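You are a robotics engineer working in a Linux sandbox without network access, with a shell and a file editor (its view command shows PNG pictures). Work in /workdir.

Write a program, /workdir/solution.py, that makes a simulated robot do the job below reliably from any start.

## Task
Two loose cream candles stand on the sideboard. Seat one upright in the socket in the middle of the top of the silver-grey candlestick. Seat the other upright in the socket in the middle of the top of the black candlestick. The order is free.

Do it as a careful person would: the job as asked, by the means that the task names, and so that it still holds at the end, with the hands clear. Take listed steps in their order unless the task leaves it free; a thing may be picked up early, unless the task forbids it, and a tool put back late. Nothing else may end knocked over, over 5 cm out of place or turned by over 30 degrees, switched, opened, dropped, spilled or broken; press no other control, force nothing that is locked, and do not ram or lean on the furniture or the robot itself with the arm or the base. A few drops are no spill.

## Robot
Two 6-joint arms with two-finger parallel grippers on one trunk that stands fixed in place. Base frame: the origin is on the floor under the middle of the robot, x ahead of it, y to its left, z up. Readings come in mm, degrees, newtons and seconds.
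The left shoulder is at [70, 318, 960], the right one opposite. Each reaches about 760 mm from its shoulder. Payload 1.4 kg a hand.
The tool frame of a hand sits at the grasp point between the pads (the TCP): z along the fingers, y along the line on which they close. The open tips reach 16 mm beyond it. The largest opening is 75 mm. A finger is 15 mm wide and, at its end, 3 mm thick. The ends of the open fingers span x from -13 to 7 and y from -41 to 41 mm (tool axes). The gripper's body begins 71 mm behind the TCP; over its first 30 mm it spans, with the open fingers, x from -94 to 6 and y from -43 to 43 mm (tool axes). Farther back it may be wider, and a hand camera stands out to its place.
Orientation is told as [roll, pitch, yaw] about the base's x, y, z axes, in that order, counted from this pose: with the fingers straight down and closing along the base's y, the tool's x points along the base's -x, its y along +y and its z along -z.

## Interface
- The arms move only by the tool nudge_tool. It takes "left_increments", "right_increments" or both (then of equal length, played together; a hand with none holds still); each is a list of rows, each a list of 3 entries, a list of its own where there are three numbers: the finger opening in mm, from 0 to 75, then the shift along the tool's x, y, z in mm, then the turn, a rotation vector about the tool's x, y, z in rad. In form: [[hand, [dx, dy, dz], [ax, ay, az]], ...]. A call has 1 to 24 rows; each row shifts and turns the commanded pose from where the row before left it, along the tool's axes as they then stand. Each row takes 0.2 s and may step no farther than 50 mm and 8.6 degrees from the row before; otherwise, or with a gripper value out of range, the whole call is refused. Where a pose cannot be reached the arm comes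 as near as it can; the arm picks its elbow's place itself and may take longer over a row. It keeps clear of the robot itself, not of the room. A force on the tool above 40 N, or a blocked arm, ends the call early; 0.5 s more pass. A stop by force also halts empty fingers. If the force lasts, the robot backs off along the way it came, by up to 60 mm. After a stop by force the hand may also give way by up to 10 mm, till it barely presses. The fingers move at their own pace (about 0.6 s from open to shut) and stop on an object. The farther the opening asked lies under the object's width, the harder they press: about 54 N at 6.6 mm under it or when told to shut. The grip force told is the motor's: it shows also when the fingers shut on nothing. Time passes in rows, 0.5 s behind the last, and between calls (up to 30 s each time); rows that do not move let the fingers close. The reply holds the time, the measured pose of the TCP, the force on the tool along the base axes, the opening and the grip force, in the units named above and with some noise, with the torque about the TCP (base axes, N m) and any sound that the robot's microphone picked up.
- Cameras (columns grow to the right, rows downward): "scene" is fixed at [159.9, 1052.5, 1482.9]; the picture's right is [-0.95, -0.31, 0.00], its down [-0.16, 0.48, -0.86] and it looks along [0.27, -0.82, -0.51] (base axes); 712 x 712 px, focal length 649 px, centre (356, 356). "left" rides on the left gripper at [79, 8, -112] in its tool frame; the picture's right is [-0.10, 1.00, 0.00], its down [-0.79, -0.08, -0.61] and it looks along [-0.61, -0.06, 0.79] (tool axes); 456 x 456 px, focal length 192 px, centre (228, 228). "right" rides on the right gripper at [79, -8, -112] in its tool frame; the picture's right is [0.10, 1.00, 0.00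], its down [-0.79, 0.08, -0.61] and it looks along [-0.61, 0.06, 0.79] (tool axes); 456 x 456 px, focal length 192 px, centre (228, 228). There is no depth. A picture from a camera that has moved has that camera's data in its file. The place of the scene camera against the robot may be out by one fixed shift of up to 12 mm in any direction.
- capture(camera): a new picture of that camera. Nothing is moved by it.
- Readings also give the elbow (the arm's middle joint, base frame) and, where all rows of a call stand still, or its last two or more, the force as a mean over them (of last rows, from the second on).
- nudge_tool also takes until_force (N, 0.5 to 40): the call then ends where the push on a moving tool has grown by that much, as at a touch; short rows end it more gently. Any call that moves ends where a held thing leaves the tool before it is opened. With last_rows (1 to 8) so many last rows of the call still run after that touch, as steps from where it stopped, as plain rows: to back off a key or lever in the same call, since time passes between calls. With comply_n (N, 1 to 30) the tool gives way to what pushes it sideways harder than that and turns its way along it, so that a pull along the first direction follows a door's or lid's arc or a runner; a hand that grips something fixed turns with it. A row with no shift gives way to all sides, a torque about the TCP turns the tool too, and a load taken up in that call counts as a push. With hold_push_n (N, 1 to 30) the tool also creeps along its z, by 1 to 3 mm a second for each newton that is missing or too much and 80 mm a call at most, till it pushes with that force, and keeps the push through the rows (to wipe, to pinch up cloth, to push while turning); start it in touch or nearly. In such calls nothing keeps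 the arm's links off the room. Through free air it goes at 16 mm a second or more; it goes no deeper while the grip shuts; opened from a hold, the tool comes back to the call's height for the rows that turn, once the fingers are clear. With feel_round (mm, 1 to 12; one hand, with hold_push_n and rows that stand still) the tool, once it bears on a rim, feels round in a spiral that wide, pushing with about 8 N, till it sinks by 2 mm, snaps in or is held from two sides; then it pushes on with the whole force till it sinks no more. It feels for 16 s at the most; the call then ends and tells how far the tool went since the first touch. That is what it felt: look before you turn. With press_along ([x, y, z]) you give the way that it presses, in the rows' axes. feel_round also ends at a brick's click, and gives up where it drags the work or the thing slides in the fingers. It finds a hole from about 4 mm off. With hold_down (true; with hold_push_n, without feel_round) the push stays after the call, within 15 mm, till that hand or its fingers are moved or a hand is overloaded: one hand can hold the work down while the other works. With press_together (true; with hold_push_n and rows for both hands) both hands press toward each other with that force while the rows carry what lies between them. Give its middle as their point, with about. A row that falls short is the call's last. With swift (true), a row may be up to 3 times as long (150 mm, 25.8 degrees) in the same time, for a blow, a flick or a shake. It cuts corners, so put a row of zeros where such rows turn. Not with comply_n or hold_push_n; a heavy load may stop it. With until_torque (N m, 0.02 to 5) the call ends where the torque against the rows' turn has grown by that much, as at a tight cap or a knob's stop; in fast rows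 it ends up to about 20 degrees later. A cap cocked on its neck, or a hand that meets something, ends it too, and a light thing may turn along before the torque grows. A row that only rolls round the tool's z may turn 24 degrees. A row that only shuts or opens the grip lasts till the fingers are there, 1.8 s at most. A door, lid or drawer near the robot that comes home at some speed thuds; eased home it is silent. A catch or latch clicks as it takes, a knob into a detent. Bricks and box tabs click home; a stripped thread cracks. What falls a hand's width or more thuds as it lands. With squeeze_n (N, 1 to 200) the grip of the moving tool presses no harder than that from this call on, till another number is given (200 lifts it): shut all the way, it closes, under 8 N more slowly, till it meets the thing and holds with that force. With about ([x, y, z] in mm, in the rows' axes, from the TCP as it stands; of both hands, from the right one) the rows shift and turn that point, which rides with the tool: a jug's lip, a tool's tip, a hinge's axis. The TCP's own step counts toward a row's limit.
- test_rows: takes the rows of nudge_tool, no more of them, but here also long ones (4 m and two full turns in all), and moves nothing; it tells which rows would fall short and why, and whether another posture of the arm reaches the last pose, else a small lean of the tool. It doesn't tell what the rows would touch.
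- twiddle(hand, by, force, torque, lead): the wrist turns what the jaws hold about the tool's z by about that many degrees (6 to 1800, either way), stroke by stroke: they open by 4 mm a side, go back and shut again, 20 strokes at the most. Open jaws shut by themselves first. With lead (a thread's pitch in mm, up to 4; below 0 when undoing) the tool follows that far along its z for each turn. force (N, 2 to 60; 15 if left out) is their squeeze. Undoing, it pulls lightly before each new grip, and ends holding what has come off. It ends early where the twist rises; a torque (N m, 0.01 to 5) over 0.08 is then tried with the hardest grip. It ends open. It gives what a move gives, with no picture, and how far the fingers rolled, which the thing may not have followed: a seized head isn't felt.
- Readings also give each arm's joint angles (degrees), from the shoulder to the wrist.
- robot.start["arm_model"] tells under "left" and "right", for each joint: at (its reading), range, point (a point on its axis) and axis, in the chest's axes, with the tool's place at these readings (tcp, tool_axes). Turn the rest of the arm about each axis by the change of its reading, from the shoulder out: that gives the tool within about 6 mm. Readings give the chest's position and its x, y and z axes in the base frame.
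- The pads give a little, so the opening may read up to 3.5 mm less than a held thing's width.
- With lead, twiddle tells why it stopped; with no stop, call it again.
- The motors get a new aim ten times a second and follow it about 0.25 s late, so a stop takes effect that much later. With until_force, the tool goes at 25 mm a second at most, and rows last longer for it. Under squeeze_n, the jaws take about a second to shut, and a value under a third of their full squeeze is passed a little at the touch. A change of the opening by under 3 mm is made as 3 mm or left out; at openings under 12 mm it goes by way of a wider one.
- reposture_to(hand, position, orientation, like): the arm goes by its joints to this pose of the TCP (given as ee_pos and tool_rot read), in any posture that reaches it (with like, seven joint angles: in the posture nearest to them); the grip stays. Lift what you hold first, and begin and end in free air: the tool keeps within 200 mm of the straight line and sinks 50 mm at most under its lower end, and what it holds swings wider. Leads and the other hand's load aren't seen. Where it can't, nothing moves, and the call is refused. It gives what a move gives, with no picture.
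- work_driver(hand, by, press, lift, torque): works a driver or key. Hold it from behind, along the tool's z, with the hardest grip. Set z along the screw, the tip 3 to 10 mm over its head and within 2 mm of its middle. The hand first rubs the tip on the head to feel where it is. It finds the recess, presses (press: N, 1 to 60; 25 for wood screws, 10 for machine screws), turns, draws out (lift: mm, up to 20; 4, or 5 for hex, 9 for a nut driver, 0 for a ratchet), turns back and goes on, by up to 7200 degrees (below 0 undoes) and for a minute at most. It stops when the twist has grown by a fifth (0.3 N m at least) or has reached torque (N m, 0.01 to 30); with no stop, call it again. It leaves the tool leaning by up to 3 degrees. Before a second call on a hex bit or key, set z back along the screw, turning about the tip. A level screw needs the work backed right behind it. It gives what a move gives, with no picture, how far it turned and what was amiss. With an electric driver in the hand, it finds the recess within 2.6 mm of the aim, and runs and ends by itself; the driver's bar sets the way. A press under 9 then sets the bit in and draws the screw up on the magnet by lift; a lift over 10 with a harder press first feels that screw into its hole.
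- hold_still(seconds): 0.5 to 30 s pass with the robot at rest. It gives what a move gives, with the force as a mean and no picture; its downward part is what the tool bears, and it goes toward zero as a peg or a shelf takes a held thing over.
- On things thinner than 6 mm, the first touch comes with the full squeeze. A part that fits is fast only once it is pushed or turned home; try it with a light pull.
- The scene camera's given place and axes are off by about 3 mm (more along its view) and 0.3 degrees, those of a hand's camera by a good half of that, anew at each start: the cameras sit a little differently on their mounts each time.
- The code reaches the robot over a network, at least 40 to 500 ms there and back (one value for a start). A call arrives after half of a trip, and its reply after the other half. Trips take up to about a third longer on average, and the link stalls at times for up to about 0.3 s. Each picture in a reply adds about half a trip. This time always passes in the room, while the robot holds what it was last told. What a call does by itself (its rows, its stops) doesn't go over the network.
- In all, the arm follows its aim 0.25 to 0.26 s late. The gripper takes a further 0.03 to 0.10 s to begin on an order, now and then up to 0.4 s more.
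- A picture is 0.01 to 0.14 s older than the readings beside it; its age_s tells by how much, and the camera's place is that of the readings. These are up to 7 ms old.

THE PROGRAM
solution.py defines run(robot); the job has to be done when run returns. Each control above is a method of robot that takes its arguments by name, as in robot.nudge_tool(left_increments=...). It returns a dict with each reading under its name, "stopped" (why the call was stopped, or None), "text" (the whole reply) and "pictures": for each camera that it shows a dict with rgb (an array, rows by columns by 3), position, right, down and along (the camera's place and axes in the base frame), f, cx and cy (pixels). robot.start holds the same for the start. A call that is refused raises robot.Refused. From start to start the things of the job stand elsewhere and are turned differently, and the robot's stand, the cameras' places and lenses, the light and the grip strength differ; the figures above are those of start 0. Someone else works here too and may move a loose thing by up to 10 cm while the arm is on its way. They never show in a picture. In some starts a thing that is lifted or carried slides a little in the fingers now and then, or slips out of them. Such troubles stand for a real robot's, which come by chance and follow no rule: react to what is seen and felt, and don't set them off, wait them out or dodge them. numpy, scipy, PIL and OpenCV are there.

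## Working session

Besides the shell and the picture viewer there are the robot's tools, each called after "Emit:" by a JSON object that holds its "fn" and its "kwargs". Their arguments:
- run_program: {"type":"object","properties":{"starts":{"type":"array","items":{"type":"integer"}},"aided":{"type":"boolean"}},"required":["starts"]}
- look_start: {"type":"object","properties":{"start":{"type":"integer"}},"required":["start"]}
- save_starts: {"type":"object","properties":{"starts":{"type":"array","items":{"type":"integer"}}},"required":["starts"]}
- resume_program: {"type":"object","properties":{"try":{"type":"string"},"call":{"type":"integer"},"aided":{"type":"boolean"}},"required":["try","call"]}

Start 0 reads:
clock: 0.0
left_ee_pos: [188.5, 623.6, 887.5]
left_tool_rot: [0.6, 0.3, 0.1]
left_contact_force: [0.5, 0.4, -0.1]
left_moment: [0.0, 0.01, 0.04]
left_width: 75.0
left_grasp_force: 0.1
left_joint angles: [-61.7, 23.3, 0.0, 97.8, 58.6, 90.6, -61.6]
left_elbow: [119.0, 408.8, 1203.0]
right_ee_pos: [306.6, -300.1, 884.4]
right_tool_rot: [0.3, -0.3, 0.1]
right_contact_force: [0.5, -0.9, -1.1]
right_moment: [0.02, 0.01, 0.01]
right_width: 75.0
right_grasp_force: 0.0
right_joint angles: [-0.2, 7.9, 0.0, 118.4, 53.5, 89.7, -0.2]
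right_elbow: [115.9, -299.9, 1221.0]
chest position: [0.1, 0.0, 960.0]
chest axes: [[1.0, 0.0, 0.0], [0.0, 1.0, 0.0], [0.0, 0.0, 1.0]]
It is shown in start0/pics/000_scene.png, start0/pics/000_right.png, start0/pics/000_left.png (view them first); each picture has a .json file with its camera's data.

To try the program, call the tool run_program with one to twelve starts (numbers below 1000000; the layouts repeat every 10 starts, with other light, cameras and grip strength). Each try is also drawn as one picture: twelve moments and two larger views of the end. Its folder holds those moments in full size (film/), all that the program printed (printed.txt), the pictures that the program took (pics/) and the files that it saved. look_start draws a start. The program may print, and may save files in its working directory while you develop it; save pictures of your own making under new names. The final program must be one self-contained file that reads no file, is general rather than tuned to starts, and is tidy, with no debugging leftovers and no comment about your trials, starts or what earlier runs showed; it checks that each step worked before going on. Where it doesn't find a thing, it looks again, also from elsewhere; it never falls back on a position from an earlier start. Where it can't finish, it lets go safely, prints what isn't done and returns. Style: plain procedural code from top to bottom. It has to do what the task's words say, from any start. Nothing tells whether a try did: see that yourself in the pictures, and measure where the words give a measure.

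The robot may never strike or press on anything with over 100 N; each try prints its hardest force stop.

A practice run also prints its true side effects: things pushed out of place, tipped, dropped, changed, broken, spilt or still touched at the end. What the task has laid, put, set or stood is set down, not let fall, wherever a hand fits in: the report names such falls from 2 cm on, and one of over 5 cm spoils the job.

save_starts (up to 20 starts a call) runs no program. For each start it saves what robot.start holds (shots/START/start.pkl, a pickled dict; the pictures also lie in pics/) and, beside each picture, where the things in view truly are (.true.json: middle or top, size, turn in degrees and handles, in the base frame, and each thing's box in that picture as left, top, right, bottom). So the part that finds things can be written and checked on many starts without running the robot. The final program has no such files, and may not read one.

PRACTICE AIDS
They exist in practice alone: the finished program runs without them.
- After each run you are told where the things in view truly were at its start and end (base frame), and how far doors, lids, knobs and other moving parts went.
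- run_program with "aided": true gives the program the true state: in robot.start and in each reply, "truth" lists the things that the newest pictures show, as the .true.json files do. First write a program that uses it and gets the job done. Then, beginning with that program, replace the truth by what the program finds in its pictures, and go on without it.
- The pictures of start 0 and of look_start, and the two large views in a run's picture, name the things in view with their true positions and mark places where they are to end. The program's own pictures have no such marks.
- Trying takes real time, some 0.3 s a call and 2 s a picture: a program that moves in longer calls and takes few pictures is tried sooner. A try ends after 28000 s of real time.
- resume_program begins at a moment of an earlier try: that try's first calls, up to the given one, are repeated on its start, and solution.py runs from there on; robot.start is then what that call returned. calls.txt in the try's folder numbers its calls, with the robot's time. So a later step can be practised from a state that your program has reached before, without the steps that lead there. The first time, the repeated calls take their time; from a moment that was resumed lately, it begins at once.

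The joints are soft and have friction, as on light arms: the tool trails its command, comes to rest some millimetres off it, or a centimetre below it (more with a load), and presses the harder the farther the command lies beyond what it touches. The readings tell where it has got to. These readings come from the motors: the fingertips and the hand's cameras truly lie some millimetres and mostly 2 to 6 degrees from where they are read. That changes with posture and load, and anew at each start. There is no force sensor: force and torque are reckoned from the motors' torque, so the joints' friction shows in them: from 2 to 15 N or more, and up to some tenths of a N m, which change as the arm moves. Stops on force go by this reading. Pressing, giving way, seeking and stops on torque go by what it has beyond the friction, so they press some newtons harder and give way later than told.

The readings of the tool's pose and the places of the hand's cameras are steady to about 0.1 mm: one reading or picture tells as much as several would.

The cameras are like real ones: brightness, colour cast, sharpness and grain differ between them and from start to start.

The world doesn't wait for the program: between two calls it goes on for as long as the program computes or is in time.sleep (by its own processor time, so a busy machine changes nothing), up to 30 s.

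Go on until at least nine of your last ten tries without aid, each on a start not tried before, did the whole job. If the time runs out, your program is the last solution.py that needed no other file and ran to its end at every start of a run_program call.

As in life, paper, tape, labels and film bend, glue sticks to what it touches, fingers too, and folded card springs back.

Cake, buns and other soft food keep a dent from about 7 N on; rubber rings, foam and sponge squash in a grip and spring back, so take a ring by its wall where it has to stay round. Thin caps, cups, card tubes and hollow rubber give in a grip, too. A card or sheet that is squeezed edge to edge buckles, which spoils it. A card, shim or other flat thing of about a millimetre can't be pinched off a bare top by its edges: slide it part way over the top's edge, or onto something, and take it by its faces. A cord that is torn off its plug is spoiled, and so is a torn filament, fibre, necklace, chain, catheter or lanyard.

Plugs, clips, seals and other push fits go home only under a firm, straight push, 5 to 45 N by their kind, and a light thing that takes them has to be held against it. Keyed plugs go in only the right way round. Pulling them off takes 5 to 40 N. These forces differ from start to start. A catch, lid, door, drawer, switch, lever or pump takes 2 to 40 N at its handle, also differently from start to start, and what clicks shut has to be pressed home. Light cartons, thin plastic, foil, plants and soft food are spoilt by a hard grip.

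```bash
cd /workdir; ls -laR . | head -50; cat start0/pics/*.json; nproc; python3 -c "import cv2, scipy, numpy; print(cv2.__version__, scipy.__version__, numpy.__version__)"
```

```text
.:
total 16
drwxr-xr-x  4 agent agent 4096 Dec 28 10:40 .
drwxr-xr-x 22 root  root  4096 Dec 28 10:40 ..
drwxr-xr-x  2 agent agent 4096 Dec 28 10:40 pics
drwxr-xr-x  3 agent agent 4096 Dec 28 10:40 start0

./pics:
total 8
drwxr-xr-x 2 agent agent 4096 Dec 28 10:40 .
drwxr-xr-x 4 agent agent 4096 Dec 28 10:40 ..

./start0:
total 12
drwxr-xr-x 3 agent agent 4096 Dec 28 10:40 .
drwxr-xr-x 4 agent agent 4096 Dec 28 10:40 ..
drwxr-xr-x 2 agent agent 4096 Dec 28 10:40 pics

./start0/pics:
total 1124
drwxr-xr-x 2 agent agent   4096 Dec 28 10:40 .
drwxr-xr-x 3 agent agent   4096 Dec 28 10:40 ..
-rw-r--r-- 1 agent agent    193 Jan  1  1970 000_left.json
-rw-r--r-- 1 agent agent 293348 Jan  1  1970 000_left.png
-rw-r--r-- 1 agent agent    193 Jan  1  1970 000_right.json
-rw-r--r-- 1 agent agent 269201 Jan  1  1970 000_right.png
-rw-r--r-- 1 agent agent    196 Jan  1  1970 000_scene.json
-rw-r--r-- 1 agent agent 563641 Jan  1  1970 000_scene.png
{"position": [109.8, 630.1, 1000.4], "right": [0.0957, 0.9953, 0.01], "down": [0.7904, -0.0821, 0.607], "along": [0.605, -0.0502, -0.7946], "f": 191.9, "cx": 228.0, "cy": 228.0, "age_s": 0.037}{"position": [226.4, -308.1, 996.6], "right": [-0.0987, 0.9951, 0.004], "down": [0.784, 0.0752, 0.6163], "along": [0.613, 0.0639, -0.7875], "f": 191.9, "cx": 228.0, "cy": 228.0, "age_s": 0.025}{"position": [159.9, 1052.5, 1482.9], "right": [-0.9501, -0.3119, 0.0], "down": [-0.1581, 0.4816, -0.862], "along": [0.2689, -0.819, -0.5069], "f": 648.9, "cx": 356.0, "cy": 356.0, "age_s": 0.083}2
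4.12.0 1.16.1 2.3.5
```

View /workdir/start0/pics/000_scene.png

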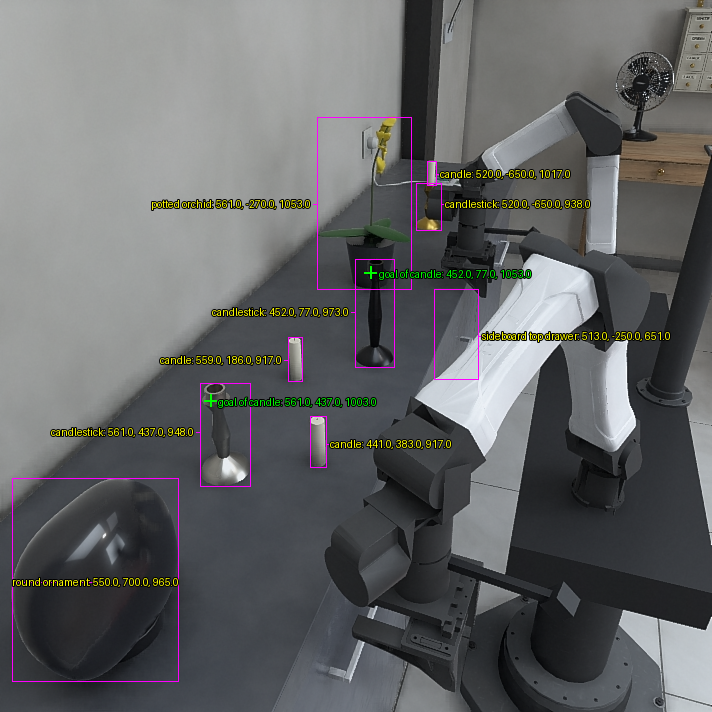

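View /workdir/start0/pics/000_right.png

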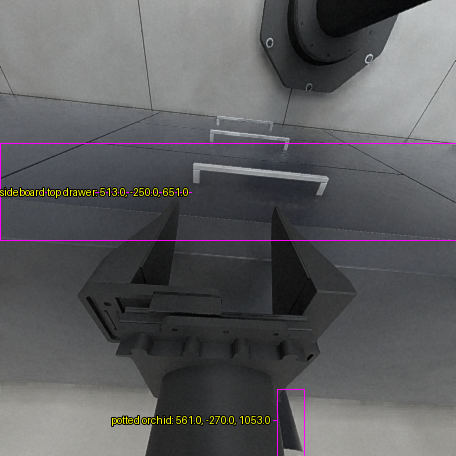

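View /workdir/start0/pics/000_left.png

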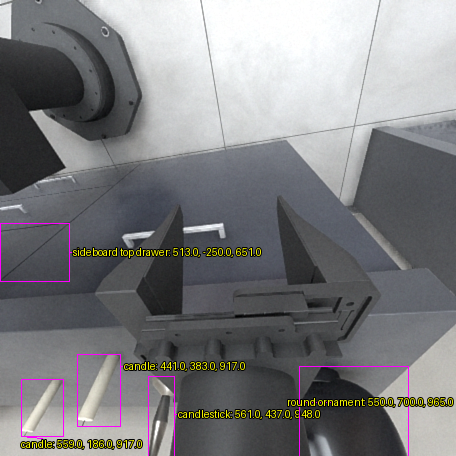

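Emit:
{"fn": "save_starts", "kwargs": {"starts": [0,1,2,3,4,5,6,7,8,9,10,11,12,13,14,15,16,17,18,19]}}

```text
shots/0: start.pkl, pics/000_scene.true.json, pics/000_right.true.json, pics/000_left.true.json
shots/1: start.pkl, pics/000_scene.true.json, pics/000_right.true.json, pics/000_left.true.json
shots/2: start.pkl, pics/000_scene.true.json, pics/000_right.true.json, pics/000_left.true.json
shots/3: start.pkl, pics/000_scene.true.json, pics/000_right.true.json, pics/000_left.true.json
shots/4: start.pkl, pics/000_scene.true.json, pics/000_right.true.json, pics/000_left.true.json
shots/5: start.pkl, pics/000_scene.true.json, pics/000_right.true.json, pics/000_left.true.json
shots/6: start.pkl, pics/000_scene.true.json, pics/000_right.true.json, pics/000_left.true.json
shots/7: start.pkl, pics/000_scene.true.json, pics/000_right.true.json, pics/000_left.true.json
shots/8: start.pkl, pics/000_scene.true.json, pics/000_right.true.json, pics/000_left.true.json
shots/9: start.pkl, pics/000_scene.true.json, pics/000_right.true.json, pics/000_left.true.json
shots/10: start.pkl, pics/000_scene.true.json, pics/000_right.true.json, pics/000_left.true.json
shots/11: start.pkl, pics/000_scene.true.json, pics/000_right.true.json, pics/000_left.true.json
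shots/12: start.pkl, pics/000_scene.true.json, pics/000_right.true.json, pics/000_left.true.json
shots/13: start.pkl, pics/000_scene.true.json, pics/000_right.true.json, pics/000_left.true.json
shots/14: start.pkl, pics/000_scene.true.json, pics/000_right.true.json, pics/000_left.true.json
shots/15: start.pkl, pics/000_scene.true.json, pics/000_right.true.json, pics/000_left.true.json
shots/16: start.pkl, pics/000_scene.true.json, pics/000_right.true.json, pics/000_left.true.json
shots/17: start.pkl, pics/000_scene.true.json, pics/000_right.true.json, pics/000_left.true.json
shots/18: start.pkl, pics/000_scene.true.json, pics/000_right.true.json, pics/000_left.true.json
shots/19: start.pkl, pics/000_scene.true.json, pics/000_right.true.json, pics/000_left.true.json
```

```bash
cd /workdir; ls shots/0 shots/0/pics; cat shots/0/pics/000_scene.true.json; echo; python3 -c "
import pickle
d=pickle.load(open('shots/0/start.pkl','rb'))
for k,v in d.items():
    if k=='pictures':
        for c,p in v.items(): print(c,{a:(b.shape if a=='rgb' else b) for a,b in p.items()})
    else: print(k,':',v)
"
```

```text
shots/0:
pics
start.pkl

shots/0/pics:
000_left.json
000_left.png
000_left.true.json
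000_right.json
000_right.png
000_right.true.json
000_scene.json
000_scene.png
000_scene.true.json
{"time_s": 0.0, "things": [{"name": "candle", "centre": [441.0, 383.0, 917.0], "size": [20.0, 20.0, 75.0], "yaw": -172.0, "tilt": 0, "foot_top_z": [880.0, 955.0], "box": [310, 416, 326, 467]}, {"name": "candlestick", "centre": [561.0, 437.0, 948.0], "size": [70.0, 70.0, 136.0], "yaw": -1.0, "tilt": 0, "foot_top_z": [880.0, 1016.0], "box": [200, 383, 250, 486]}, {"name": "candle", "centre": [559.0, 186.0, 917.0], "size": [20.0, 20.0, 75.0], "yaw": -32.0, "tilt": 0, "foot_top_z": [880.0, 955.0], "box": [288, 337, 302, 381]}, {"name": "candlestick", "centre": [452.0, 77.0, 973.0], "size": [70.0, 70.0, 186.0], "yaw": 82.0, "tilt": 0, "foot_top_z": [880.0, 1066.0], "box": [355, 259, 394, 367]}, {"name": "potted orchid", "centre": [561.0, -270.0, 1053.0], "size": [188.0, 211.0, 346.0], "yaw": -90.0, "tilt": 0, "foot_top_z": [880.0, 1226.0], "box": [317, 117, 411, 289]}, {"name": "sideboard top drawer", "centre": [513.0, -250.0, 651.0], "handles": [[334.0, -250.0, 710.0]], "moves": "slides", "axis": [-1.0, 0.0, 0.0], "now": 0.0, "shut_open": [0.0, 300.0], "box": [434, 289, 478, 379]}, {"name": "round ornament", "centre": [550.0, 700.0, 965.0], "size": [200.0, 120.0, 170.0], "yaw": -90.0, "tilt": 0, "foot_top_z": [880.0, 1050.0], "box": [12, 478, 178, 681]}, {"name": "candlestick", "centre": [520.0, -650.0, 938.0], "size": [70.0, 70.0, 116.0], "yaw": -90.0, "tilt": 0, "foot_top_z": [880.0, 996.0], "box": [416, 183, 441, 230]}, {"name": "candle", "centre": [520.0, -650.0, 1017.0], "size": [20.0, 20.0, 75.0], "yaw": -90.0, "tilt": 0, "foot_top_z": [980.0, 1055.0], "box": [427, 161, 436, 185]}]}
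stopped : None
text : clock: 0.0
left_ee_pos: [188.5, 623.6, 887.5]
left_tool_rot: [0.6, 0.3, 0.1]
left_contact_force: [0.5, 0.4, -0.1]
left_moment: [0.0, 0.01, 0.04]
left_width: 75.0
left_grasp_force: 0.1
left_joint angles: [-61.7, 23.3, 0.0, 97.8, 58.6, 90.6, -61.6]
left_elbow: [119.0, 408.8, 1203.0]
right_ee_pos: [306.6, -300.1, 884.4]
right_tool_rot: [0.3, -0.3, 0.1]
right_contact_force: [0.5, -0.9, -1.1]
right_moment: [0.02, 0.01, 0.01]
right_width: 75.0
right_grasp_force: 0.0
right_joint angles: [-0.2, 7.9, 0.0, 118.4, 53.5, 89.7, -0.2]
right_elbow: [115.9, -299.9, 1221.0]
chest position: [0.1, 0.0, 960.0]
chest axes: [[1.0, 0.0, 0.0], [0.0, 1.0, 0.0], [0.0, 0.0, 1.0]]
clock : 0.0
left_ee_pos : [188.5, 623.6, 887.5]
left_tool_rot : [0.6, 0.3, 0.1]
left_contact_force : [0.5, 0.4, -0.1]
left_moment : [0.0, 0.01, 0.04]
left_width : 75.0
left_grasp_force : 0.1
left_joint angles : [-61.7, 23.3, 0.0, 97.8, 58.6, 90.6, -61.6]
left_elbow : [119.0, 408.8, 1203.0]
right_ee_pos : [306.6, -300.1, 884.4]
right_tool_rot : [0.3, -0.3, 0.1]
right_contact_force : [0.5, -0.9, -1.1]
right_moment : [0.02, 0.01, 0.01]
right_width : 75.0
right_grasp_force : 0.0
right_joint angles : [-0.2, 7.9, 0.0, 118.4, 53.5, 89.7, -0.2]
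right_elbow : [115.9, -299.9, 1221.0]
chest position : [0.1, 0.0, 960.0]
chest axes : [[1.0, 0.0, 0.0], [0.0, 1.0, 0.0], [0.0, 0.0, 1.0]]
scene {'position': array([ 159.9, 1052.5, 1482.9]), 'right': array([-0.9501, -0.3119,  0.    ]), 'down': array([-0.1581,  0.4816, -0.862 ]), 'along': array([ 0.2689, -0.819 , -0.5069]), 'f': 648.9, 'cx': 356.0, 'cy': 356.0, 'age_s': 0.083, 'rgb': (712, 712, 3)}
right {'position': array([ 226.4, -308.1,  996.6]), 'right': array([-0.0987,  0.9951,  0.004 ]), 'down': array([0.784 , 0.0752, 0.6163]), 'along': array([ 0.613 ,  0.0639, -0.7875]), 'f': 191.9, 'cx': 228.0, 'cy': 228.0, 'age_s': 0.025, 'rgb': (456, 456, 3)}
left {'position': array([ 109.8,  630.1, 1000.4]), 'right': array([0.0957, 0.9953, 0.01  ]), 'down': array([ 0.7904, -0.0821,  0.607 ]), 'along': array([ 0.605 , -0.0502, -0.7946]), 'f': 191.9, 'cx': 228.0, 'cy': 228.0, 'age_s': 0.037, 'rgb': (456, 456, 3)}
arm_model : {'left': {'at': [-61.68, 23.28, 0.0, 97.78, 58.55, 90.59, -61.6], 'range': [[-148.0, 173.0], [-88.0, 118.0], [0.0, 0.0], [2.0, 175.0], [-88.0, 88.0], [2.0, 178.0], [-118.0, 118.0]], 'point': [[60.0, 300.0, -40.9], [69.5, 317.6, 0.0], [69.5, 317.6, 0.0], [119.0, 409.4, 242.5], [233.2, 621.5, 167.5], [252.2, 656.7, 93.8], [233.2, 622.3, 58.2]], 'axis': [[0.0, 0.0, -1.0], [-0.8803, 0.4743, 0.0], [0.0, 0.0, 0.0], [-0.8803, 0.4743, 0.0], [-0.8803, 0.4743, 0.0], [0.4743, 0.8803, 0.0067], [0.0059, -0.0108, 0.9999]], 'slides': [False, False, False, False, False, False, False], 'tcp': [188.5, 623.6, -72.5], 'tool_axes': [[-1.0, -0.0016, 0.0059], [-0.0015, 0.9999, 0.0108], [-0.0059, 0.0108, -0.9999]]}, 'right': {'at': [-0.17, 7.92, 0.0, 118.36, 53.45, 89.72, -0.23], 'range': [[-148.0, 173.0], [-88.0, 118.0], [0.0, 0.0], [2.0, 175.0], [-88.0, 88.0], [2.0, 178.0], [-118.0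, 118.0]], 'point': [[60.0, -300.0, -40.9], [80.0, -300.0, 0.0], [80.0, -300.0, 0.0], [116.4, -300.1, 261.5], [349.4, -300.8, 164.8], [389.2, -301.0, 91.0], [349.9, -300.7, 55.5]], 'axis': [[0.0, 0.0, 1.0], [0.003, 1.0, 0.0], [0.0, 0.0, 0.0], [0.003, 1.0, 0.0], [0.003, 1.0, 0.0], [-1.0, 0.003, -0.0045], [0.0045, 0.0049, -1.0]], 'slides': [False, False, False, False, False, False, False], 'tcp': [306.5, -300.1, -75.7], 'tool_axes': [[-1.0, -0.001, -0.0045], [-0.001, 1.0, 0.0049], [0.0045, 0.0049, -1.0]]}}
```

```bash
cd /workdir; python3 -c "
import json,pickle
for s in range(20):
    d=pickle.load(open(f'shots/{s}/start.pkl','rb'))
    t=json.load(open(f'shots/{s}/pics/000_scene.true.json'))
    p=d['pictures']['scene']
    print('==',s,d['left_ee_pos'],d['right_ee_pos'],d['chest position'],p['position'],p['along'],p['f'])
    for o in (t if isinstance(t,list) else t.get('things',t)):
        print('   ',o)
" | cut -c1-260 | head -150
```

```text
== 0 [188.5, 623.6, 887.5] [306.6, -300.1, 884.4] [0.1, 0.0, 960.0] [ 159.9 1052.5 1482.9] [ 0.2689 -0.819  -0.5069] 648.9
    {'name': 'candle', 'centre': [441.0, 383.0, 917.0], 'size': [20.0, 20.0, 75.0], 'yaw': -172.0, 'tilt': 0, 'foot_top_z': [880.0, 955.0], 'box': [310, 416, 326, 467]}
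    {'name': 'candlestick', 'centre': [561.0, 437.0, 948.0], 'size': [70.0, 70.0, 136.0], 'yaw': -1.0, 'tilt': 0, 'foot_top_z': [880.0, 1016.0], 'box': [200, 383, 250, 486]}
    {'name': 'candle', 'centre': [559.0, 186.0, 917.0], 'size': [20.0, 20.0, 75.0], 'yaw': -32.0, 'tilt': 0, 'foot_top_z': [880.0, 955.0], 'box': [288, 337, 302, 381]}
    {'name': 'candlestick', 'centre': [452.0, 77.0, 973.0], 'size': [70.0, 70.0, 186.0], 'yaw': 82.0, 'tilt': 0, 'foot_top_z': [880.0, 1066.0], 'box': [355, 259, 394, 367]}
    {'name': 'potted orchid', 'centre': [561.0, -270.0, 1053.0], 'size': [188.0, 211.0, 346.0], 'yaw': -90.0, 'tilt': 0, 'foot_top_z': [880.0, 1226.0], 'box': [317, 117, 411, 289]}
    {'name': 'sideboard top drawer', 'centre': [513.0, -250.0, 651.0], 'handles': [[334.0, -250.0, 710.0]], 'moves': 'slides', 'axis': [-1.0, 0.0, 0.0], 'now': 0.0, 'shut_open': [0.0, 300.0], 'box': [434, 289, 478, 379]}
    {'name': 'round ornament', 'centre': [550.0, 700.0, 965.0], 'size': [200.0, 120.0, 170.0], 'yaw': -90.0, 'tilt': 0, 'foot_top_z': [880.0, 1050.0], 'box': [12, 478, 178, 681]}
    {'name': 'candlestick', 'centre': [520.0, -650.0, 938.0], 'size': [70.0, 70.0, 116.0], 'yaw': -90.0, 'tilt': 0, 'foot_top_z': [880.0, 996.0], 'box': [416, 183, 441, 230]}
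    {'name': 'candle', 'centre': [520.0, -650.0, 1017.0], 'size': [20.0, 20.0, 75.0], 'yaw': -90.0, 'tilt': 0, 'foot_top_z': [980.0, 1055.0], 'box': [427, 161, 436, 185]}
== 1 [307.2, 298.7, 884.7] [306.9, -300.1, 884.4] [0.1, 0.0, 960.0] [ 583.  -776.6 1343.1] [-0.221   0.9426 -0.2502] 964.7
    {'name': 'candle', 'centre': [500.0, 86.0, 917.0], 'size': [20.0, 20.0, 75.0], 'yaw': -108.0, 'tilt': 0, 'foot_top_z': [880.0, 955.0], 'box': [454, 514, 477, 594]}
    {'name': 'candlestick', 'centre': [399.0, 141.0, 948.0], 'size': [70.0, 70.0, 136.0], 'yaw': 63.0, 'tilt': 0, 'foot_top_z': [880.0, 1016.0], 'box': [343, 429, 409, 569]}
    {'name': 'candle', 'centre': [405.0, 18.0, 917.0], 'size': [20.0, 20.0, 75.0], 'yaw': 63.0, 'tilt': 0, 'foot_top_z': [880.0, 955.0], 'box': [345, 533, 366, 617]}
    {'name': 'candlestick', 'centre': [566.0, -164.0, 973.0], 'size': [70.0, 70.0, 186.0], 'yaw': -140.0, 'tilt': 0, 'foot_top_z': [880.0, 1066.0], 'box': [498, 520, 551, 712]}
    {'name': 'potted orchid', 'centre': [462.0, -426.0, 1053.0], 'size': [188.0, 211.0, 346.0], 'yaw': -90.0, 'tilt': 0, 'foot_top_z': [880.0, 1226.0], 'box': [123, 440, 271, 712]}
    {'name': 'sideboard top drawer', 'centre': [513.0, -250.0, 651.0], 'handles': [[334.0, -250.0, 710.0]], 'moves': 'slides', 'axis': [-1.0, 0.0, 0.0], 'now': 0.0, 'shut_open': [0.0, 300.0]}
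    {'name': 'candlestick', 'centre': [520.0, -650.0, 938.0], 'size': [70.0, 70.0, 116.0], 'yaw': -90.0, 'tilt': 0, 'foot_top_z': [880.0, 996.0]}
== 2 [222.8, 610.3, 890.7] [305.3, -302.0, 883.9] [-0.0, -0.0, 960.1] [ 264.9 1093.4 1420.8] [ 0.1272 -0.9431 -0.3071] 978.1
    {'name': 'candle', 'centre': [443.0, 335.0, 917.0], 'size': [20.0, 20.0, 75.0], 'yaw': 113.0, 'tilt': 0, 'foot_top_z': [880.0, 955.0], 'box': [267, 581, 291, 665]}
    {'name': 'candlestick', 'centre': [552.0, 185.0, 948.0], 'size': [70.0, 70.0, 136.0], 'yaw': -166.0, 'tilt': 0, 'foot_top_z': [880.0, 1016.0], 'box': [178, 446, 243, 584]}
    {'name': 'candle', 'centre': [458.0, 177.0, 917.0], 'size': [20.0, 20.0, 75.0], 'yaw': -99.0, 'tilt': 0, 'foot_top_z': [880.0, 955.0], 'box': [287, 501, 307, 574]}
    {'name': 'candlestick', 'centre': [455.0, 79.0, 973.0], 'size': [70.0, 70.0, 186.0], 'yaw': 100.0, 'tilt': 0, 'foot_top_z': [880.0, 1066.0], 'box': [286, 373, 346, 541]}
    {'name': 'potted orchid', 'centre': [561.0, -295.0, 1053.0], 'size': [188.0, 211.0, 346.0], 'yaw': -90.0, 'tilt': 0, 'foot_top_z': [880.0, 1226.0], 'box': [208, 180, 350, 424]}
    {'name': 'sideboard top drawer', 'centre': [513.0, -200.0, 651.0], 'handles': [[334.0, -200.0, 710.0]], 'moves': 'slides', 'axis': [-1.0, 0.0, 0.0], 'now': 0.0, 'shut_open': [0.0, 300.0], 'box': [388, 430, 439, 699]}
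    {'name': 'round ornament', 'centre': [550.0, 750.0, 965.0], 'size': [200.0, 120.0, 170.0], 'yaw': -90.0, 'tilt': 0, 'foot_top_z': [880.0, 1050.0]}
    {'name': 'candlestick', 'centre': [520.0, -600.0, 938.0], 'size': [70.0, 70.0, 116.0], 'yaw': -90.0, 'tilt': 0, 'foot_top_z': [880.0, 996.0], 'box': [327, 287, 365, 355]}
    {'name': 'candle', 'centre': [520.0, -600.0, 1017.0], 'size': [20.0, 20.0, 75.0], 'yaw': -90.0, 'tilt': 0, 'foot_top_z': [980.0, 1055.0], 'box': [340, 255, 352, 289]}
== 3 [306.1, 299.8, 886.4] [305.4, -299.8, 884.9] [-0.0, -0.1, 960.1] [ 493.2  780.2 1432.1] [-0.1682 -0.8954 -0.4122] 805.1
    {'name': 'candle', 'centre': [425.0, 211.0, 917.0], 'size': [20.0, 20.0, 75.0], 'yaw': 6.0, 'tilt': 0, 'foot_top_z': [880.0, 955.0], 'box': [301, 576, 324, 654]}
    {'name': 'candlestick', 'centre': [498.0, 293.0, 948.0], 'size': [70.0, 70.0, 136.0], 'yaw': 96.0, 'tilt': 0, 'foot_top_z': [880.0, 1016.0], 'box': [207, 588, 277, 712]}
    {'name': 'candle', 'centre': [391.0, -33.0, 917.0], 'size': [20.0, 20.0, 75.0], 'yaw': -146.0, 'tilt': 0, 'foot_top_z': [880.0, 955.0], 'box': [303, 437, 321, 498]}
    {'name': 'candlestick', 'centre': [490.0, -46.0, 973.0], 'size': [70.0, 70.0, 186.0], 'yaw': 139.0, 'tilt': 0, 'foot_top_z': [880.0, 1066.0], 'box': [200, 352, 259, 515]}
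    {'name': 'potted orchid', 'centre': [463.0, -426.0, 1053.0], 'size': [188.0, 211.0, 346.0], 'yaw': -90.0, 'tilt': 0, 'foot_top_z': [880.0, 1226.0], 'box': [162, 145, 292, 383]}
    {'name': 'sideboard top drawer', 'centre': [513.0, -250.0, 651.0], 'handles': [[334.0, -250.0, 710.0]], 'moves': 'slides', 'axis': [-1.0, 0.0, 0.0], 'now': 0.0, 'shut_open': [0.0, 300.0]}
    {'name': 'candlestick', 'centre': [520.0, -650.0, 938.0], 'size': [70.0, 70.0, 116.0], 'yaw': -90.0, 'tilt': 0, 'foot_top_z': [880.0, 996.0], 'box': [180, 257, 204, 325]}
    {'name': 'candle', 'centre': [520.0, -650.0, 1017.0], 'size': [20.0, 20.0, 75.0], 'yaw': -90.0, 'tilt': 0, 'foot_top_z': [980.0, 1055.0], 'box': [185, 223, 199, 260]}
== 4 [305.2, 299.6, 887.9] [306.6, -301.7, 884.3] [-0.0, 0.0, 959.8] [ 408.1  780.4 1388.7] [-0.0704 -0.9401 -0.3334] 888.3
    {'name': 'candle', 'centre': [448.0, 78.0, 917.0], 'size': [20.0, 20.0, 75.0], 'yaw': -63.0, 'tilt': 0, 'foot_top_z': [880.0, 955.0], 'box': [237, 547, 251, 627]}
    {'name': 'candlestick', 'centre': [468.0, 217.0, 948.0], 'size': [70.0, 70.0, 136.0], 'yaw': 30.0, 'tilt': 0, 'foot_top_z': [880.0, 1016.0], 'box': [186, 575, 256, 712]}
    {'name': 'candle', 'centre': [442.0, 133.0, 917.0], 'size': [20.0, 20.0, 75.0], 'yaw': -33.0, 'tilt': 0, 'foot_top_z': [880.0, 955.0], 'box': [241, 583, 267, 668]}
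    {'name': 'candlestick', 'centre': [437.0, -78.0, 973.0], 'size': [70.0, 70.0, 186.0], 'yaw': 116.0, 'tilt': 0, 'foot_top_z': [880.0, 1066.0], 'box': [235, 373, 293, 549]}
    {'name': 'potted orchid', 'centre': [561.0, -348.0, 1053.0], 'size': [188.0, 211.0, 346.0], 'yaw': -90.0, 'tilt': 0, 'foot_top_z': [880.0, 1226.0], 'box': [82, 180, 250, 458]}
    {'name': 'sideboard top drawer', 'centre': [513.0, -300.0, 651.0], 'handles': [[334.0, -300.0, 710.0]], 'moves': 'slides', 'axis': [-1.0, 0.0, 0.0], 'now': 0.0, 'shut_open': [0.0, 300.0]}
    {'name': 'round ornament', 'centre': [550.0, 650.0, 965.0], 'size': [200.0, 120.0, 170.0], 'yaw': -90.0, 'tilt': 0, 'foot_top_z': [880.0, 1050.0]}
== 5 [306.3, 299.3, 1032.6] [238.2, -461.9, 1034.4] [0.0, -0.1, 959.9] [ 548.5 -876.8 1392. ] [-0.1226  0.9465 -0.2985] 978.1
    {'name': 'candle', 'centre': [414.0, 108.0, 917.0], 'size': [20.0, 20.0, 75.0], 'yaw': -14.0, 'tilt': 0, 'foot_top_z': [880.0, 955.0], 'box': [336, 463, 354, 532]}
    {'name': 'candlestick', 'centre': [617.0, 29.0, 948.0], 'size': [70.0, 70.0, 136.0], 'yaw': 177.0, 'tilt': 0, 'foot_top_z': [880.0, 1016.0], 'box': [496, 449, 565, 595]}
    {'name': 'candle', 'centre': [355.0, -163.0, 917.0], 'size': [20.0, 20.0, 75.0], 'yaw': 145.0, 'tilt': 0, 'foot_top_z': [880.0, 955.0], 'box': [219, 586, 245, 674]}
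    {'name': 'candlestick', 'centre': [536.0, -126.0, 973.0], 'size': [70.0, 70.0, 186.0], 'yaw': -124.0, 'tilt': 0, 'foot_top_z': [880.0, 1066.0], 'box': [404, 460, 483, 684]}
    {'name': 'potted orchid', 'centre': [511.0, -514.0, 1053.0], 'size': [188.0, 211.0, 346.0], 'yaw': -90.0, 'tilt': 0, 'foot_top_z': [880.0, 1226.0], 'box': [263, 529, 368, 712]}
    {'name': 'candle', 'centre': [470.0, -700.0, 1017.0], 'size': [20.0, 20.0, 75.0], 'yaw': -90.0, 'tilt': 0, 'foot_top_z': [980.0, 1055.0]}
    {'name': 'candlestick', 'centre': [470.0, -700.0, 938.0], 'size': [70.0, 70.0, 116.0], 'yaw': -90.0, 'tilt': 0, 'foot_top_z': [880.0, 996.0]}
    {'name': 'round ornament', 'centre': [500.0, 650.0, 965.0], 'size': [200.0, 120.0, 170.0], 'yaw': -90.0, 'tilt': 0, 'foot_top_z': [880.0, 1050.0], 'box': [408, 276, 482, 389]}
== 6 [306.3, 297.6, 885.8] [306.7, -300.5, 884.6] [0.1, 0.1, 960.0] [ 360.8 -755.6 1457.4] [ 0.0409  0.9303 -0.3646] 978.1
    {'name': 'candle', 'centre': [420.0, 189.0, 917.0], 'size': [20.0, 20.0, 75.0], 'yaw': 64.0, 'tilt': 0, 'foot_top_z': [880.0, 955.0], 'box': [359, 464, 377, 533]}
    {'name': 'candlestick', 'centre': [512.0, 270.0, 948.0], 'size': [70.0, 70.0, 136.0], 'yaw': -47.0, 'tilt': 0, 'foot_top_z': [880.0, 1016.0], 'box': [412, 382, 471, 506]}
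    {'name': 'candle', 'centre': [484.0, 52.0, 917.0], 'size': [20.0, 20.0, 75.0], 'yaw': 137.0, 'tilt': 0, 'foot_top_z': [880.0, 955.0], 'box': [431, 530, 453, 607]}
    {'name': 'candlestick', 'centre': [519.0, -62.0, 973.0], 'size': [70.0, 70.0, 186.0], 'yaw': 138.0, 'tilt': 0, 'foot_top_z': [880.0, 1066.0], 'box': [461, 483, 537, 706]}
    {'name': 'potted orchid', 'centre': [561.0, -363.0, 1053.0], 'size': [188.0, 211.0, 346.0], 'yaw': -90.0, 'tilt': 0, 'foot_top_z': [880.0, 1226.0], 'box': [652, 577, 712, 712]}
    {'name': 'sideboard top drawer', 'centre': [513.0, -250.0, 651.0], 'handles': [[334.0, -250.0, 710.0]], 'moves': 'slides', 'axis': [-1.0, 0.0, 0.0], 'now': 0.0, 'shut_open': [0.0, 300.0]}
== 7 [306.3, 297.6, 884.9] [308.4, -300.9, 885.1] [0.0, 0.0, 960.0] [ 509.6 -813.7 1399.2] [-0.0373  0.9596 -0.2789] 978.1
    {'name': 'candle', 'centre': [619.0, 291.0, 917.0], 'size': [20.0, 20.0, 75.0], 'yaw': -53.0, 'tilt': 0, 'foot_top_z': [880.0, 955.0], 'box': [462, 451, 481, 515]}
    {'name': 'candlestick', 'centre': [664.0, 382.0, 948.0], 'size': [70.0, 70.0, 136.0], 'yaw': -39.0, 'tilt': 0, 'foot_top_z': [880.0, 1016.0], 'box': [480, 381, 520, 494]}
    {'name': 'candle', 'centre': [549.0, 28.0, 917.0], 'size': [20.0, 20.0, 75.0], 'yaw': 89.0, 'tilt': 0, 'foot_top_z': [880.0, 955.0], 'box': [408, 553, 430, 633]}
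    {'name': 'candlestick', 'centre': [635.0, -39.0, 973.0], 'size': [70.0, 70.0, 186.0], 'yaw': -72.0, 'tilt': 0, 'foot_top_z': [880.0, 1066.0], 'box': [476, 477, 553, 695]}
    {'name': 'potted orchid', 'centre': [611.0, -333.0, 1053.0], 'size': [188.0, 211.0, 346.0], 'yaw': -90.0, 'tilt': 0, 'foot_top_z': [880.0, 1226.0], 'box': [368, 460, 683, 712]}
    {'name': 'sideboard top drawer', 'centre': [563.0, -300.0, 651.0], 'handles': [[384.0, -300.0, 710.0]], 'moves': 'slides', 'axis': [-1.0, 0.0, 0.0], 'now': 0.0, 'shut_open': [0.0, 300.0]}
== 8 [306.5, 302.5, 884.9] [307.0, -302.9, 884.5] [-0.0, -0.0, 960.0] [ 675.6  763.5 1398.5] [-0.271  -0.8945 -0.3555] 762.0
    {'name': 'candle', 'centre': [360.0, 42.0, 917.0], 'size': [20.0, 20.0, 75.0], 'yaw': 174.0, 'tilt': 0, 'foot_top_z': [880.0, 955.0], 'box': [432, 468, 452, 532]}
    {'name': 'candlestick', 'centre': [706.0, 200.0, 948.0], 'size': [70.0, 70.0, 136.0], 'yaw': 62.0, 'tilt': 0, 'foot_top_z': [880.0, 1016.0], 'box': [111, 550, 191, 712]}
    {'name': 'candle', 'centre': [453.0, -223.0, 917.0], 'size': [20.0, 20.0, 75.0], 'yaw': 27.0, 'tilt': 0, 'foot_top_z': [880.0, 955.0], 'box': [305, 391, 320, 444]}
    {'name': 'candlestick', 'centre': [535.0, -106.0, 973.0], 'size': [70.0, 70.0, 186.0], 'yaw': 95.0, 'tilt': 0, 'foot_top_z': [880.0, 1066.0], 'box': [247, 353, 300, 503]}
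    {'name': 'potted orchid', 'centre': [561.0, -468.0, 1053.0], 'size': [188.0, 211.0, 346.0], 'yaw': -90.0, 'tilt': 0, 'foot_top_z': [880.0, 1226.0], 'box': [153, 181, 285, 402]}
    {'name': 'sideboard top drawer', 'centre': [513.0, -250.0, 651.0], 'handles': [[334.0, -250.0, 710.0]], 'moves': 'slides', 'axis': [-1.0, 0.0, 0.0], 'now': 0.0, 'shut_open': [0.0, 300.0]}
    {'name': 'candlestick', 'centre': [520.0, -650.0, 938.0], 'size': [70.0, 70.0, 116.0], 'yaw': -90.0, 'tilt': 0, 'foot_top_z': [880.0, 996.0], 'box': [216, 291, 234, 318]}
    {'name': 'candle', 'centre': [520.0, -650.0, 1017.0], 'size': [20.0, 20.0, 75.0], 'yaw': -90.0, 'tilt': 0, 'foot_top_z': [980.0, 1055.0], 'box': [217, 259, 230, 294]}
== 9 [302.9, 298.0, 886.6] [306.5, -300.4, 884.1] [0.0, 0.1, 960.1] [ 473.4  814.7 1415. ] [-0.0805 -0.9222 -0.3782] 840.9
    {'name': 'candle', 'centre': [504.0, 58.0, 917.0], 'size': [20.0, 20.0, 75.0], 'yaw': 168.0, 'tilt': 0, 'foot_top_z': [880.0, 955.0], 'box': [260, 493, 281, 564]}
    {'name': 'candlestick', 'centre': [533.0, 288.0, 948.0], 'size': [70.0, 70.0, 136.0], 'yaw': -42.0, 'tilt': 0, 'foot_top_z': [880.0, 1016.0], 'box': [200, 580, 273, 712]}
    {'name': 'candle', 'centre': [464.0, -31.0, 917.0], 'size': [20.0, 20.0, 75.0], 'yaw': -161.0, 'tilt': 0, 'foot_top_z': [880.0, 955.0], 'box': [297, 450, 315, 516]}
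    {'name': 'candlestick', 'centre': [545.0, -40.0, 973.0], 'size': [70.0, 70.0, 186.0], 'yaw': 45.0, 'tilt': 0, 'foot_top_z': [880.0, 1066.0], 'box': [207, 359, 260, 527]}
    {'name': 'potted orchid', 'centre': [513.0, -426.0, 1053.0], 'size': [188.0, 211.0, 346.0], 'yaw': -90.0, 'tilt': 0, 'foot_top_z': [880.0, 1226.0], 'box': [193, 156, 312, 396]}
    {'name': 'sideboard top drawer', 'centre': [513.0, -250.0, 651.0], 'handles': [[334.0, -250.0, 710.0]], 'moves': 'slides', 'axis': [-1.0, 0.0, 0.0], 'now': 0.0, 'shut_open': [0.0, 300.0]}
    {'name': 'candlestick', 'centre': [520.0, -650.0, 938.0], 'size': [70.0, 70.0, 116.0], 'yaw': -90.0, 'tilt': 0, 'foot_top_z': [880.0, 996.0], 'box': [254, 268, 273, 299]}
    {'name': 'candle', 'centre': [520.0, -650.0, 1017.0], 'size': [20.0, 20.0, 75.0], 'yaw': -90.0, 'tilt': 0, 'foot_top_z': [980.0, 1055.0], 'box': [256, 234, 269, 271]}
== 10 [188.5, 623.9, 887.0] [306.8, -299.7, 884.2] [-0.0, 0.0, 959.8] [ 177.5 1079.2 1420.5] [ 0.2722 -0.9087 -0.3164] 978.1
    {'name': 'candle', 'centre': [441.0, 383.0, 917.0], 'size': [20.0, 20.0, 75.0], 'yaw': -172.0, 'tilt': 0, 'foot_top_z': [880.0, 955.0], 'box': [289, 591, 314, 677]}
    {'name': 'candlestick', 'centre': [561.0, 437.0, 948.0], 'size': [70.0, 70.0, 136.0], 'yaw': -1.0, 'tilt': 0, 'foot_top_z': [880.0, 1016.0], 'box': [110, 536, 192, 710]}
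    {'name': 'candle', 'centre': [559.0, 186.0, 917.0], 'size': [20.0, 20.0, 75.0], 'yaw': -32.0, 'tilt': 0, 'foot_top_z': [880.0, 955.0], 'box': [251, 478, 271, 549]}
    {'name': 'candlestick', 'centre': [452.0, 77.0, 973.0], 'size': [70.0, 70.0, 186.0], 'yaw': 82.0, 'tilt': 0, 'foot_top_z': [880.0, 1066.0], 'box': [352, 360, 412, 528]}
    {'name': 'potted orchid', 'centre': [561.0, -270.0, 1053.0], 'size': [188.0, 211.0, 346.0], 'yaw': -90.0, 'tilt': 0, 'foot_top_z': [880.0, 1226.0], 'box': [289, 171, 431, 418]}
    {'name': 'sideboard top drawer', 'centre': [513.0, -250.0, 651.0], 'handles': [[334.0, -250.0, 710.0]], 'moves': 'slides', 'axis': [-1.0, 0.0, 0.0], 'now': 0.0, 'shut_open': [0.0, 300.0], 'box': [493, 416, 528, 498]}
    {'name': 'round ornament', 'centre': [550.0, 700.0, 965.0], 'size': [200.0, 120.0, 170.0], 'yaw': -90.0, 'tilt': 0, 'foot_top_z': [880.0, 1050.0], 'box': [0, 679, 51, 712]}
    {'name': 'candlestick', 'centre': [520.0, -650.0, 938.0], 'size': [70.0, 70.0, 116.0], 'yaw': -90.0, 'tilt': 0, 'foot_top_z': [880.0, 996.0], 'box': [431, 272, 468, 339]}
    {'name': 'candle', 'centre': [520.0, -650.0, 1017.0], 'size': [20.0, 20.0, 75.0], 'yaw': -90.0, 'tilt': 0, 'foot_top_z': [980.0, 1055.0], 'box': [446, 240, 458, 274]}
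== 11 [307.1, 302.5, 885.8] [305.7, -299.5, 884.8] [-0.1, 0.0, 959.9] [ 657.1  742.1 1386.6] [-0.3497 -0.8843 -0.3094] 884.4
    {'name': 'candle', 'centre': [500.0, 86.0, 917.0], 'size': [20.0, 20.0, 75.0], 'yaw': -108.0, 'tilt': 0, 'foot_top_z': [880.0, 955.0], 'box': [236, 597, 262, 683]}
    {'name': 'candlestick', 'centre': [399.0, 141.0, 948.0], 'size': [70.0, 70.0, 136.0], 'yaw': 63.0, 'tilt': 0, 'foot_top_z': [880.0, 1016.0], 'box': [340, 541, 419, 712]}
    {'name': 'candle', 'centre': [405.0, 18.0, 917.0], 'size': [20.0, 20.0, 75.0], 'yaw': 63.0, 'tilt': 0, 'foot_top_z': [880.0, 955.0], 'box': [315, 540, 336, 617]}
    {'name': 'candlestick', 'centre': [566.0, -164.0, 973.0], 'size': [70.0, 70.0, 186.0], 'yaw': -140.0, 'tilt': 0, 'foot_top_z': [880.0, 1066.0], 'box': [103, 394, 167, 571]}
    {'name': 'potted orchid', 'centre': [462.0, -426.0, 1053.0], 'size': [188.0, 211.0, 346.0], 'yaw': -90.0, 'tilt': 0, 'foot_top_z': [880.0, 1226.0], 'box': [107, 203, 257, 471]}
    {'name': 'sideboard top drawer', 'centre': [513.0, -250.0, 651.0], 'handles': [[334.0, -250.0, 710.0]], 'moves': 'slides', 'axis': [-1.0, 0.0, 0.0], 'now': 0.0, 'shut_open': [0.0, 300.0]}
    {'name': 'candlestick', 'centre': [520.0, -650.0, 938.0], 'size': [70.0, 70.0, 116.0], 'yaw': -90.0, 'tilt': 0, 'foot_top_z': [880.0, 996.0], 'box': [98, 334, 142, 412]}
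    {'name': 'candle', 'centre': [520.0, -650.0, 1017.0], 'size': [20.0, 20.0, 75.0], 'yaw': -90.0, 'tilt': 0, 'foot_top_z': [980.0, 1055.0], 'box': [104, 296, 120, 338]}
== 12 [223.0, 610.3, 891.7] [305.1, -300.5, 884.0] [-0.0, 0.1, 960.1] [ 462.8 1101.9 1419.3] [-0.0728 -0.9488 -0.3074] 978.1
    {'name': 'candle', 'centre': [443.0, 335.0, 917.0], 'size': [20.0, 20.0, 75.0], 'yaw': 113.0, 'tilt': 0, 'foot_top_z': [880.0, 955.0], 'box': [297, 580, 319, 664]}
    {'name': 'candlestick', 'centre': [552.0, 185.0, 948.0], 'size': [70.0, 70.0, 136.0], 'yaw': -166.0, 'tilt': 0, 'foot_top_z': [880.0, 1016.0], 'box': [169, 454, 235, 594]}
    {'name': 'candle', 'centre': [458.0, 177.0, 917.0], 'size': [20.0, 20.0, 75.0], 'yaw': -99.0, 'tilt': 0, 'foot_top_z': [880.0, 955.0], 'box': [281, 502, 300, 574]}
    {'name': 'candlestick', 'centre': [455.0, 79.0, 973.0], 'size': [70.0, 70.0, 186.0], 'yaw': 100.0, 'tilt': 0, 'foot_top_z': [880.0, 1066.0], 'box': [263, 373, 323, 541]}
    {'name': 'potted orchid', 'centre': [561.0, -295.0, 1053.0], 'size': [188.0, 211.0, 346.0], 'yaw': -90.0, 'tilt': 0, 'foot_top_z': [880.0, 1226.0], 'box': [140, 182, 289, 429]}
    {'name': 'sideboard top drawer', 'centre': [513.0, -200.0, 651.0], 'handles': [[334.0, -200.0, 710.0]], 'moves': 'slides', 'axis': [-1.0, 0.0, 0.0], 'now': 0.0, 'shut_open': [0.0, 300.0]}
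    {'name': 'round ornament', 'centre': [550.0, 750.0, 965.0], 'size': [200.0, 120.0, 170.0], 'yaw': -90.0, 'tilt': 0, 'foot_top_z': [880.0, 1050.0]}
    {'name': 'candlestick', 'centre': [520.0, -600.0, 938.0], 'size': [70.0, 70.0, 116.0], 'yaw': -90.0, 'tilt': 0, 'foot_top_z': [880.0, 996.0], 'box': [243, 289, 273, 358]}
    {'name': 'candle', 'centre': [520.0, -600.0, 1017.0], 'size': [20.0, 20.0, 75.0], 'yaw': -90.0, 'tilt': 0, 'foot_top_z': [980.0, 1055.0], 'box': [246, 254, 258, 292]}
== 13 [305.5, 298.0, 885.3] [306.6, -300.5, 884.4] [-0.1, 0.1, 960.1] [-613.6  650.3 1427.6] [ 0.8225 -0.498  -0.2747] 978.1
    {'name': 'candle', 'centre': [425.0, 211.0, 917.0], 'size': [20.0, 20.0, 75.0], 'yaw': 6.0, 'tilt': 0, 'foot_top_z': [880.0, 955.0], 'box': [223, 472, 240, 509]}
    {'name': 'candlestick', 'centre': [498.0, 293.0, 948.0], 'size': [70.0, 70.0, 136.0], 'yaw': 96.0, 'tilt': 0, 'foot_top_z': [880.0, 1016.0], 'box': [123, 424, 161, 534]}
    {'name': 'candle', 'centre': [391.0, -33.0, 917.0], 'size': [20.0, 20.0, 75.0], 'yaw': -146.0, 'tilt': 0, 'foot_top_z': [880.0, 955.0], 'box': [402, 444, 418, 503]}
    {'name': 'candlestick', 'centre': [490.0, -46.0, 973.0], 'size': [70.0, 70.0, 186.0], 'yaw': 139.0, 'tilt': 0, 'foot_top_z': [880.0, 1066.0], 'box': [354, 347, 402, 483]}
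    {'name': 'potted orchid', 'centre': [463.0, -426.0, 1053.0], 'size': [188.0, 211.0, 346.0], 'yaw': -90.0, 'tilt': 0, 'foot_top_z': [880.0, 1226.0], 'box': [508, 218, 639, 444]}
    {'name': 'sideboard top drawer', 'centre': [513.0, -250.0, 651.0], 'handles': [[334.0, -250.0, 710.0]], 'moves': 'slides', 'axis': [-1.0, 0.0, 0.0], 'now': 0.0, 'shut_open': [0.0, 300.0], 'box': [337, 472, 706, 642]}
== 14 [305.2, 302.1, 887.7] [306.5, -301.7, 884.3] [-0.0, 0.1, 959.9] [ 238.6 2002.  1670.5] [ 0.0598 -0.9638 -0.2596] 978.1
    {'name': 'candle', 'centre': [448.0, 78.0, 917.0], 'size': [20.0, 20.0, 75.0], 'yaw': -63.0, 'tilt': 0, 'foot_top_z': [880.0, 955.0]}
    {'name': 'candlestick', 'centre': [468.0, 217.0, 948.0], 'size': [70.0, 70.0, 136.0], 'yaw': 30.0, 'tilt': 0, 'foot_top_z': [880.0, 1016.0], 'box': [281, 436, 316, 510]}
    {'name': 'candle', 'centre': [442.0, 133.0, 917.0], 'size': [20.0, 20.0, 75.0], 'yaw': -33.0, 'tilt': 0, 'foot_top_z': [880.0, 955.0], 'box': [311, 449, 321, 488]}
    {'name': 'candlestick', 'centre': [437.0, -78.0, 973.0], 'size': [70.0, 70.0, 186.0], 'yaw': 116.0, 'tilt': 0, 'foot_top_z': [880.0, 1066.0], 'box': [319, 370, 343, 456]}
    {'name': 'potted orchid', 'centre': [561.0, -348.0, 1053.0], 'size': [188.0, 211.0, 346.0], 'yaw': -90.0, 'tilt': 0, 'foot_top_z': [880.0, 1226.0], 'box': [265, 275, 322, 420]}
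    {'name': 'sideboard top drawer', 'centre': [513.0, -300.0, 651.0], 'handles': [[334.0, -300.0, 710.0]], 'moves': 'slides', 'axis': [-1.0, 0.0, 0.0], 'now': 0.0, 'shut_open': [0.0, 300.0], 'box': [358, 466, 379, 600]}
    {'name': 'round ornament', 'centre': [550.0, 650.0, 965.0], 'size': [200.0, 120.0, 170.0], 'yaw': -90.0, 'tilt': 0, 'foot_top_z': [880.0, 1050.0]}
== 15 [306.2, 302.5, 1033.0] [238.3, -461.0, 1034.4] [0.2, 0.2, 960.0] [  410.  -1581.2  1697.2] [-0.0268  0.9345 -0.3549] 978.1
    {'name': 'candle', 'centre': [414.0, 108.0, 917.0], 'size': [20.0, 20.0, 75.0], 'yaw': -14.0, 'tilt': 0, 'foot_top_z': [880.0, 955.0], 'box': [381, 403, 393, 444]}
    {'name': 'candlestick', 'centre': [617.0, 29.0, 948.0], 'size': [70.0, 70.0, 136.0], 'yaw': 177.0, 'tilt': 0, 'foot_top_z': [880.0, 1016.0], 'box': [479, 391, 517, 472]}
    {'name': 'candle', 'centre': [355.0, -163.0, 917.0], 'size': [20.0, 20.0, 75.0], 'yaw': 145.0, 'tilt': 0, 'foot_top_z': [880.0, 955.0], 'box': [344, 470, 357, 516]}
    {'name': 'candlestick', 'centre': [536.0, -126.0, 973.0], 'size': [70.0, 70.0, 186.0], 'yaw': -124.0, 'tilt': 0, 'foot_top_z': [880.0, 1066.0], 'box': [438, 399, 480, 515]}
    {'name': 'potted orchid', 'centre': [511.0, -514.0, 1053.0], 'size': [188.0, 211.0, 346.0], 'yaw': -90.0, 'tilt': 0, 'foot_top_z': [880.0, 1226.0], 'box': [382, 425, 537, 659]}
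    {'name': 'candle', 'centre': [470.0, -700.0, 1017.0], 'size': [20.0, 20.0, 75.0], 'yaw': -90.0, 'tilt': 0, 'foot_top_z': [980.0, 1055.0], 'box': [429, 622, 449, 679]}
    {'name': 'candlestick', 'centre': [470.0, -700.0, 938.0], 'size': [70.0, 70.0, 116.0], 'yaw': -90.0, 'tilt': 0, 'foot_top_z': [880.0, 996.0], 'box': [421, 667, 454, 712]}
    {'name': 'round ornament', 'centre': [500.0, 650.0, 965.0], 'size': [200.0, 120.0, 170.0], 'yaw': -90.0, 'tilt': 0, 'foot_top_z': [880.0, 1050.0], 'box': [399, 274, 448, 351]}
== 16 [306.1, 297.6, 885.6] [306.8, -300.6, 884.3] [0.0, -0.2, 960.1] [ 628.3 -773.  1259.2] [-0.2787  0.9529 -0.1195] 978.1
    {'name': 'candle', 'centre': [420.0, 189.0, 917.0], 'size': [20.0, 20.0, 75.0], 'yaw': 64.0, 'tilt': 0, 'foot_top_z': [880.0, 955.0], 'box': [414, 526, 434, 603]}
    {'name': 'candlestick', 'centre': [512.0, 270.0, 948.0], 'size': [70.0, 70.0, 136.0], 'yaw': -47.0, 'tilt': 0, 'foot_top_z': [880.0, 1016.0], 'box': [494, 460, 552, 594]}
    {'name': 'candle', 'centre': [484.0, 52.0, 917.0], 'size': [20.0, 20.0, 75.0], 'yaw': 137.0, 'tilt': 0, 'foot_top_z': [880.0, 955.0], 'box': [450, 575, 469, 665]}
    {'name': 'candlestick', 'centre': [519.0, -62.0, 973.0], 'size': [70.0, 70.0, 186.0], 'yaw': 138.0, 'tilt': 0, 'foot_top_z': [880.0, 1066.0], 'box': [441, 492, 517, 712]}
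    {'name': 'potted orchid', 'centre': [561.0, -363.0, 1053.0], 'size': [188.0, 211.0, 346.0], 'yaw': -90.0, 'tilt': 0, 'foot_top_z': [880.0, 1226.0], 'box': [314, 334, 482, 712]}
    {'name': 'sideboard top drawer', 'centre': [513.0, -250.0, 651.0], 'handles': [[334.0, -250.0, 710.0]], 'moves': 'slides', 'axis': [-1.0, 0.0, 0.0], 'now': 0.0, 'shut_open': [0.0, 300.0]}
== 17 [306.5, 299.7, 885.1] [308.3, -298.9, 885.0] [0.1, 0.1, 960.0] [ 390.   952.  1340.6] [ 0.1815 -0.9465 -0.2668] 945.4
    {'name': 'candle', 'centre': [619.0, 291.0, 917.0], 'size': [20.0, 20.0, 75.0], 'yaw': -53.0, 'tilt': 0, 'foot_top_z': [880.0, 955.0], 'box': [225, 581, 252, 674]}
    {'name': 'candlestick', 'centre': [664.0, 382.0, 948.0], 'size': [70.0, 70.0, 136.0], 'yaw': -39.0, 'tilt': 0, 'foot_top_z': [880.0, 1016.0], 'box': [112, 559, 189, 712]}
    {'name': 'candle', 'centre': [549.0, 28.0, 917.0], 'size': [20.0, 20.0, 75.0], 'yaw': 89.0, 'tilt': 0, 'foot_top_z': [880.0, 955.0], 'box': [365, 468, 384, 541]}
```

```bash
cd /workdir; python3 -c "
from PIL import Image
for k in range(0,20,4):
    im=Image.new('RGB',(1424,1424))
    for i in range(4):
        im.paste(Image.open(f'shots/{k+i}/pics/000_scene.png'),((i%2)*712,(i//2)*712))
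    im.save(f'/tmp/m{k}.png')
"
```

```text
(no output)
```

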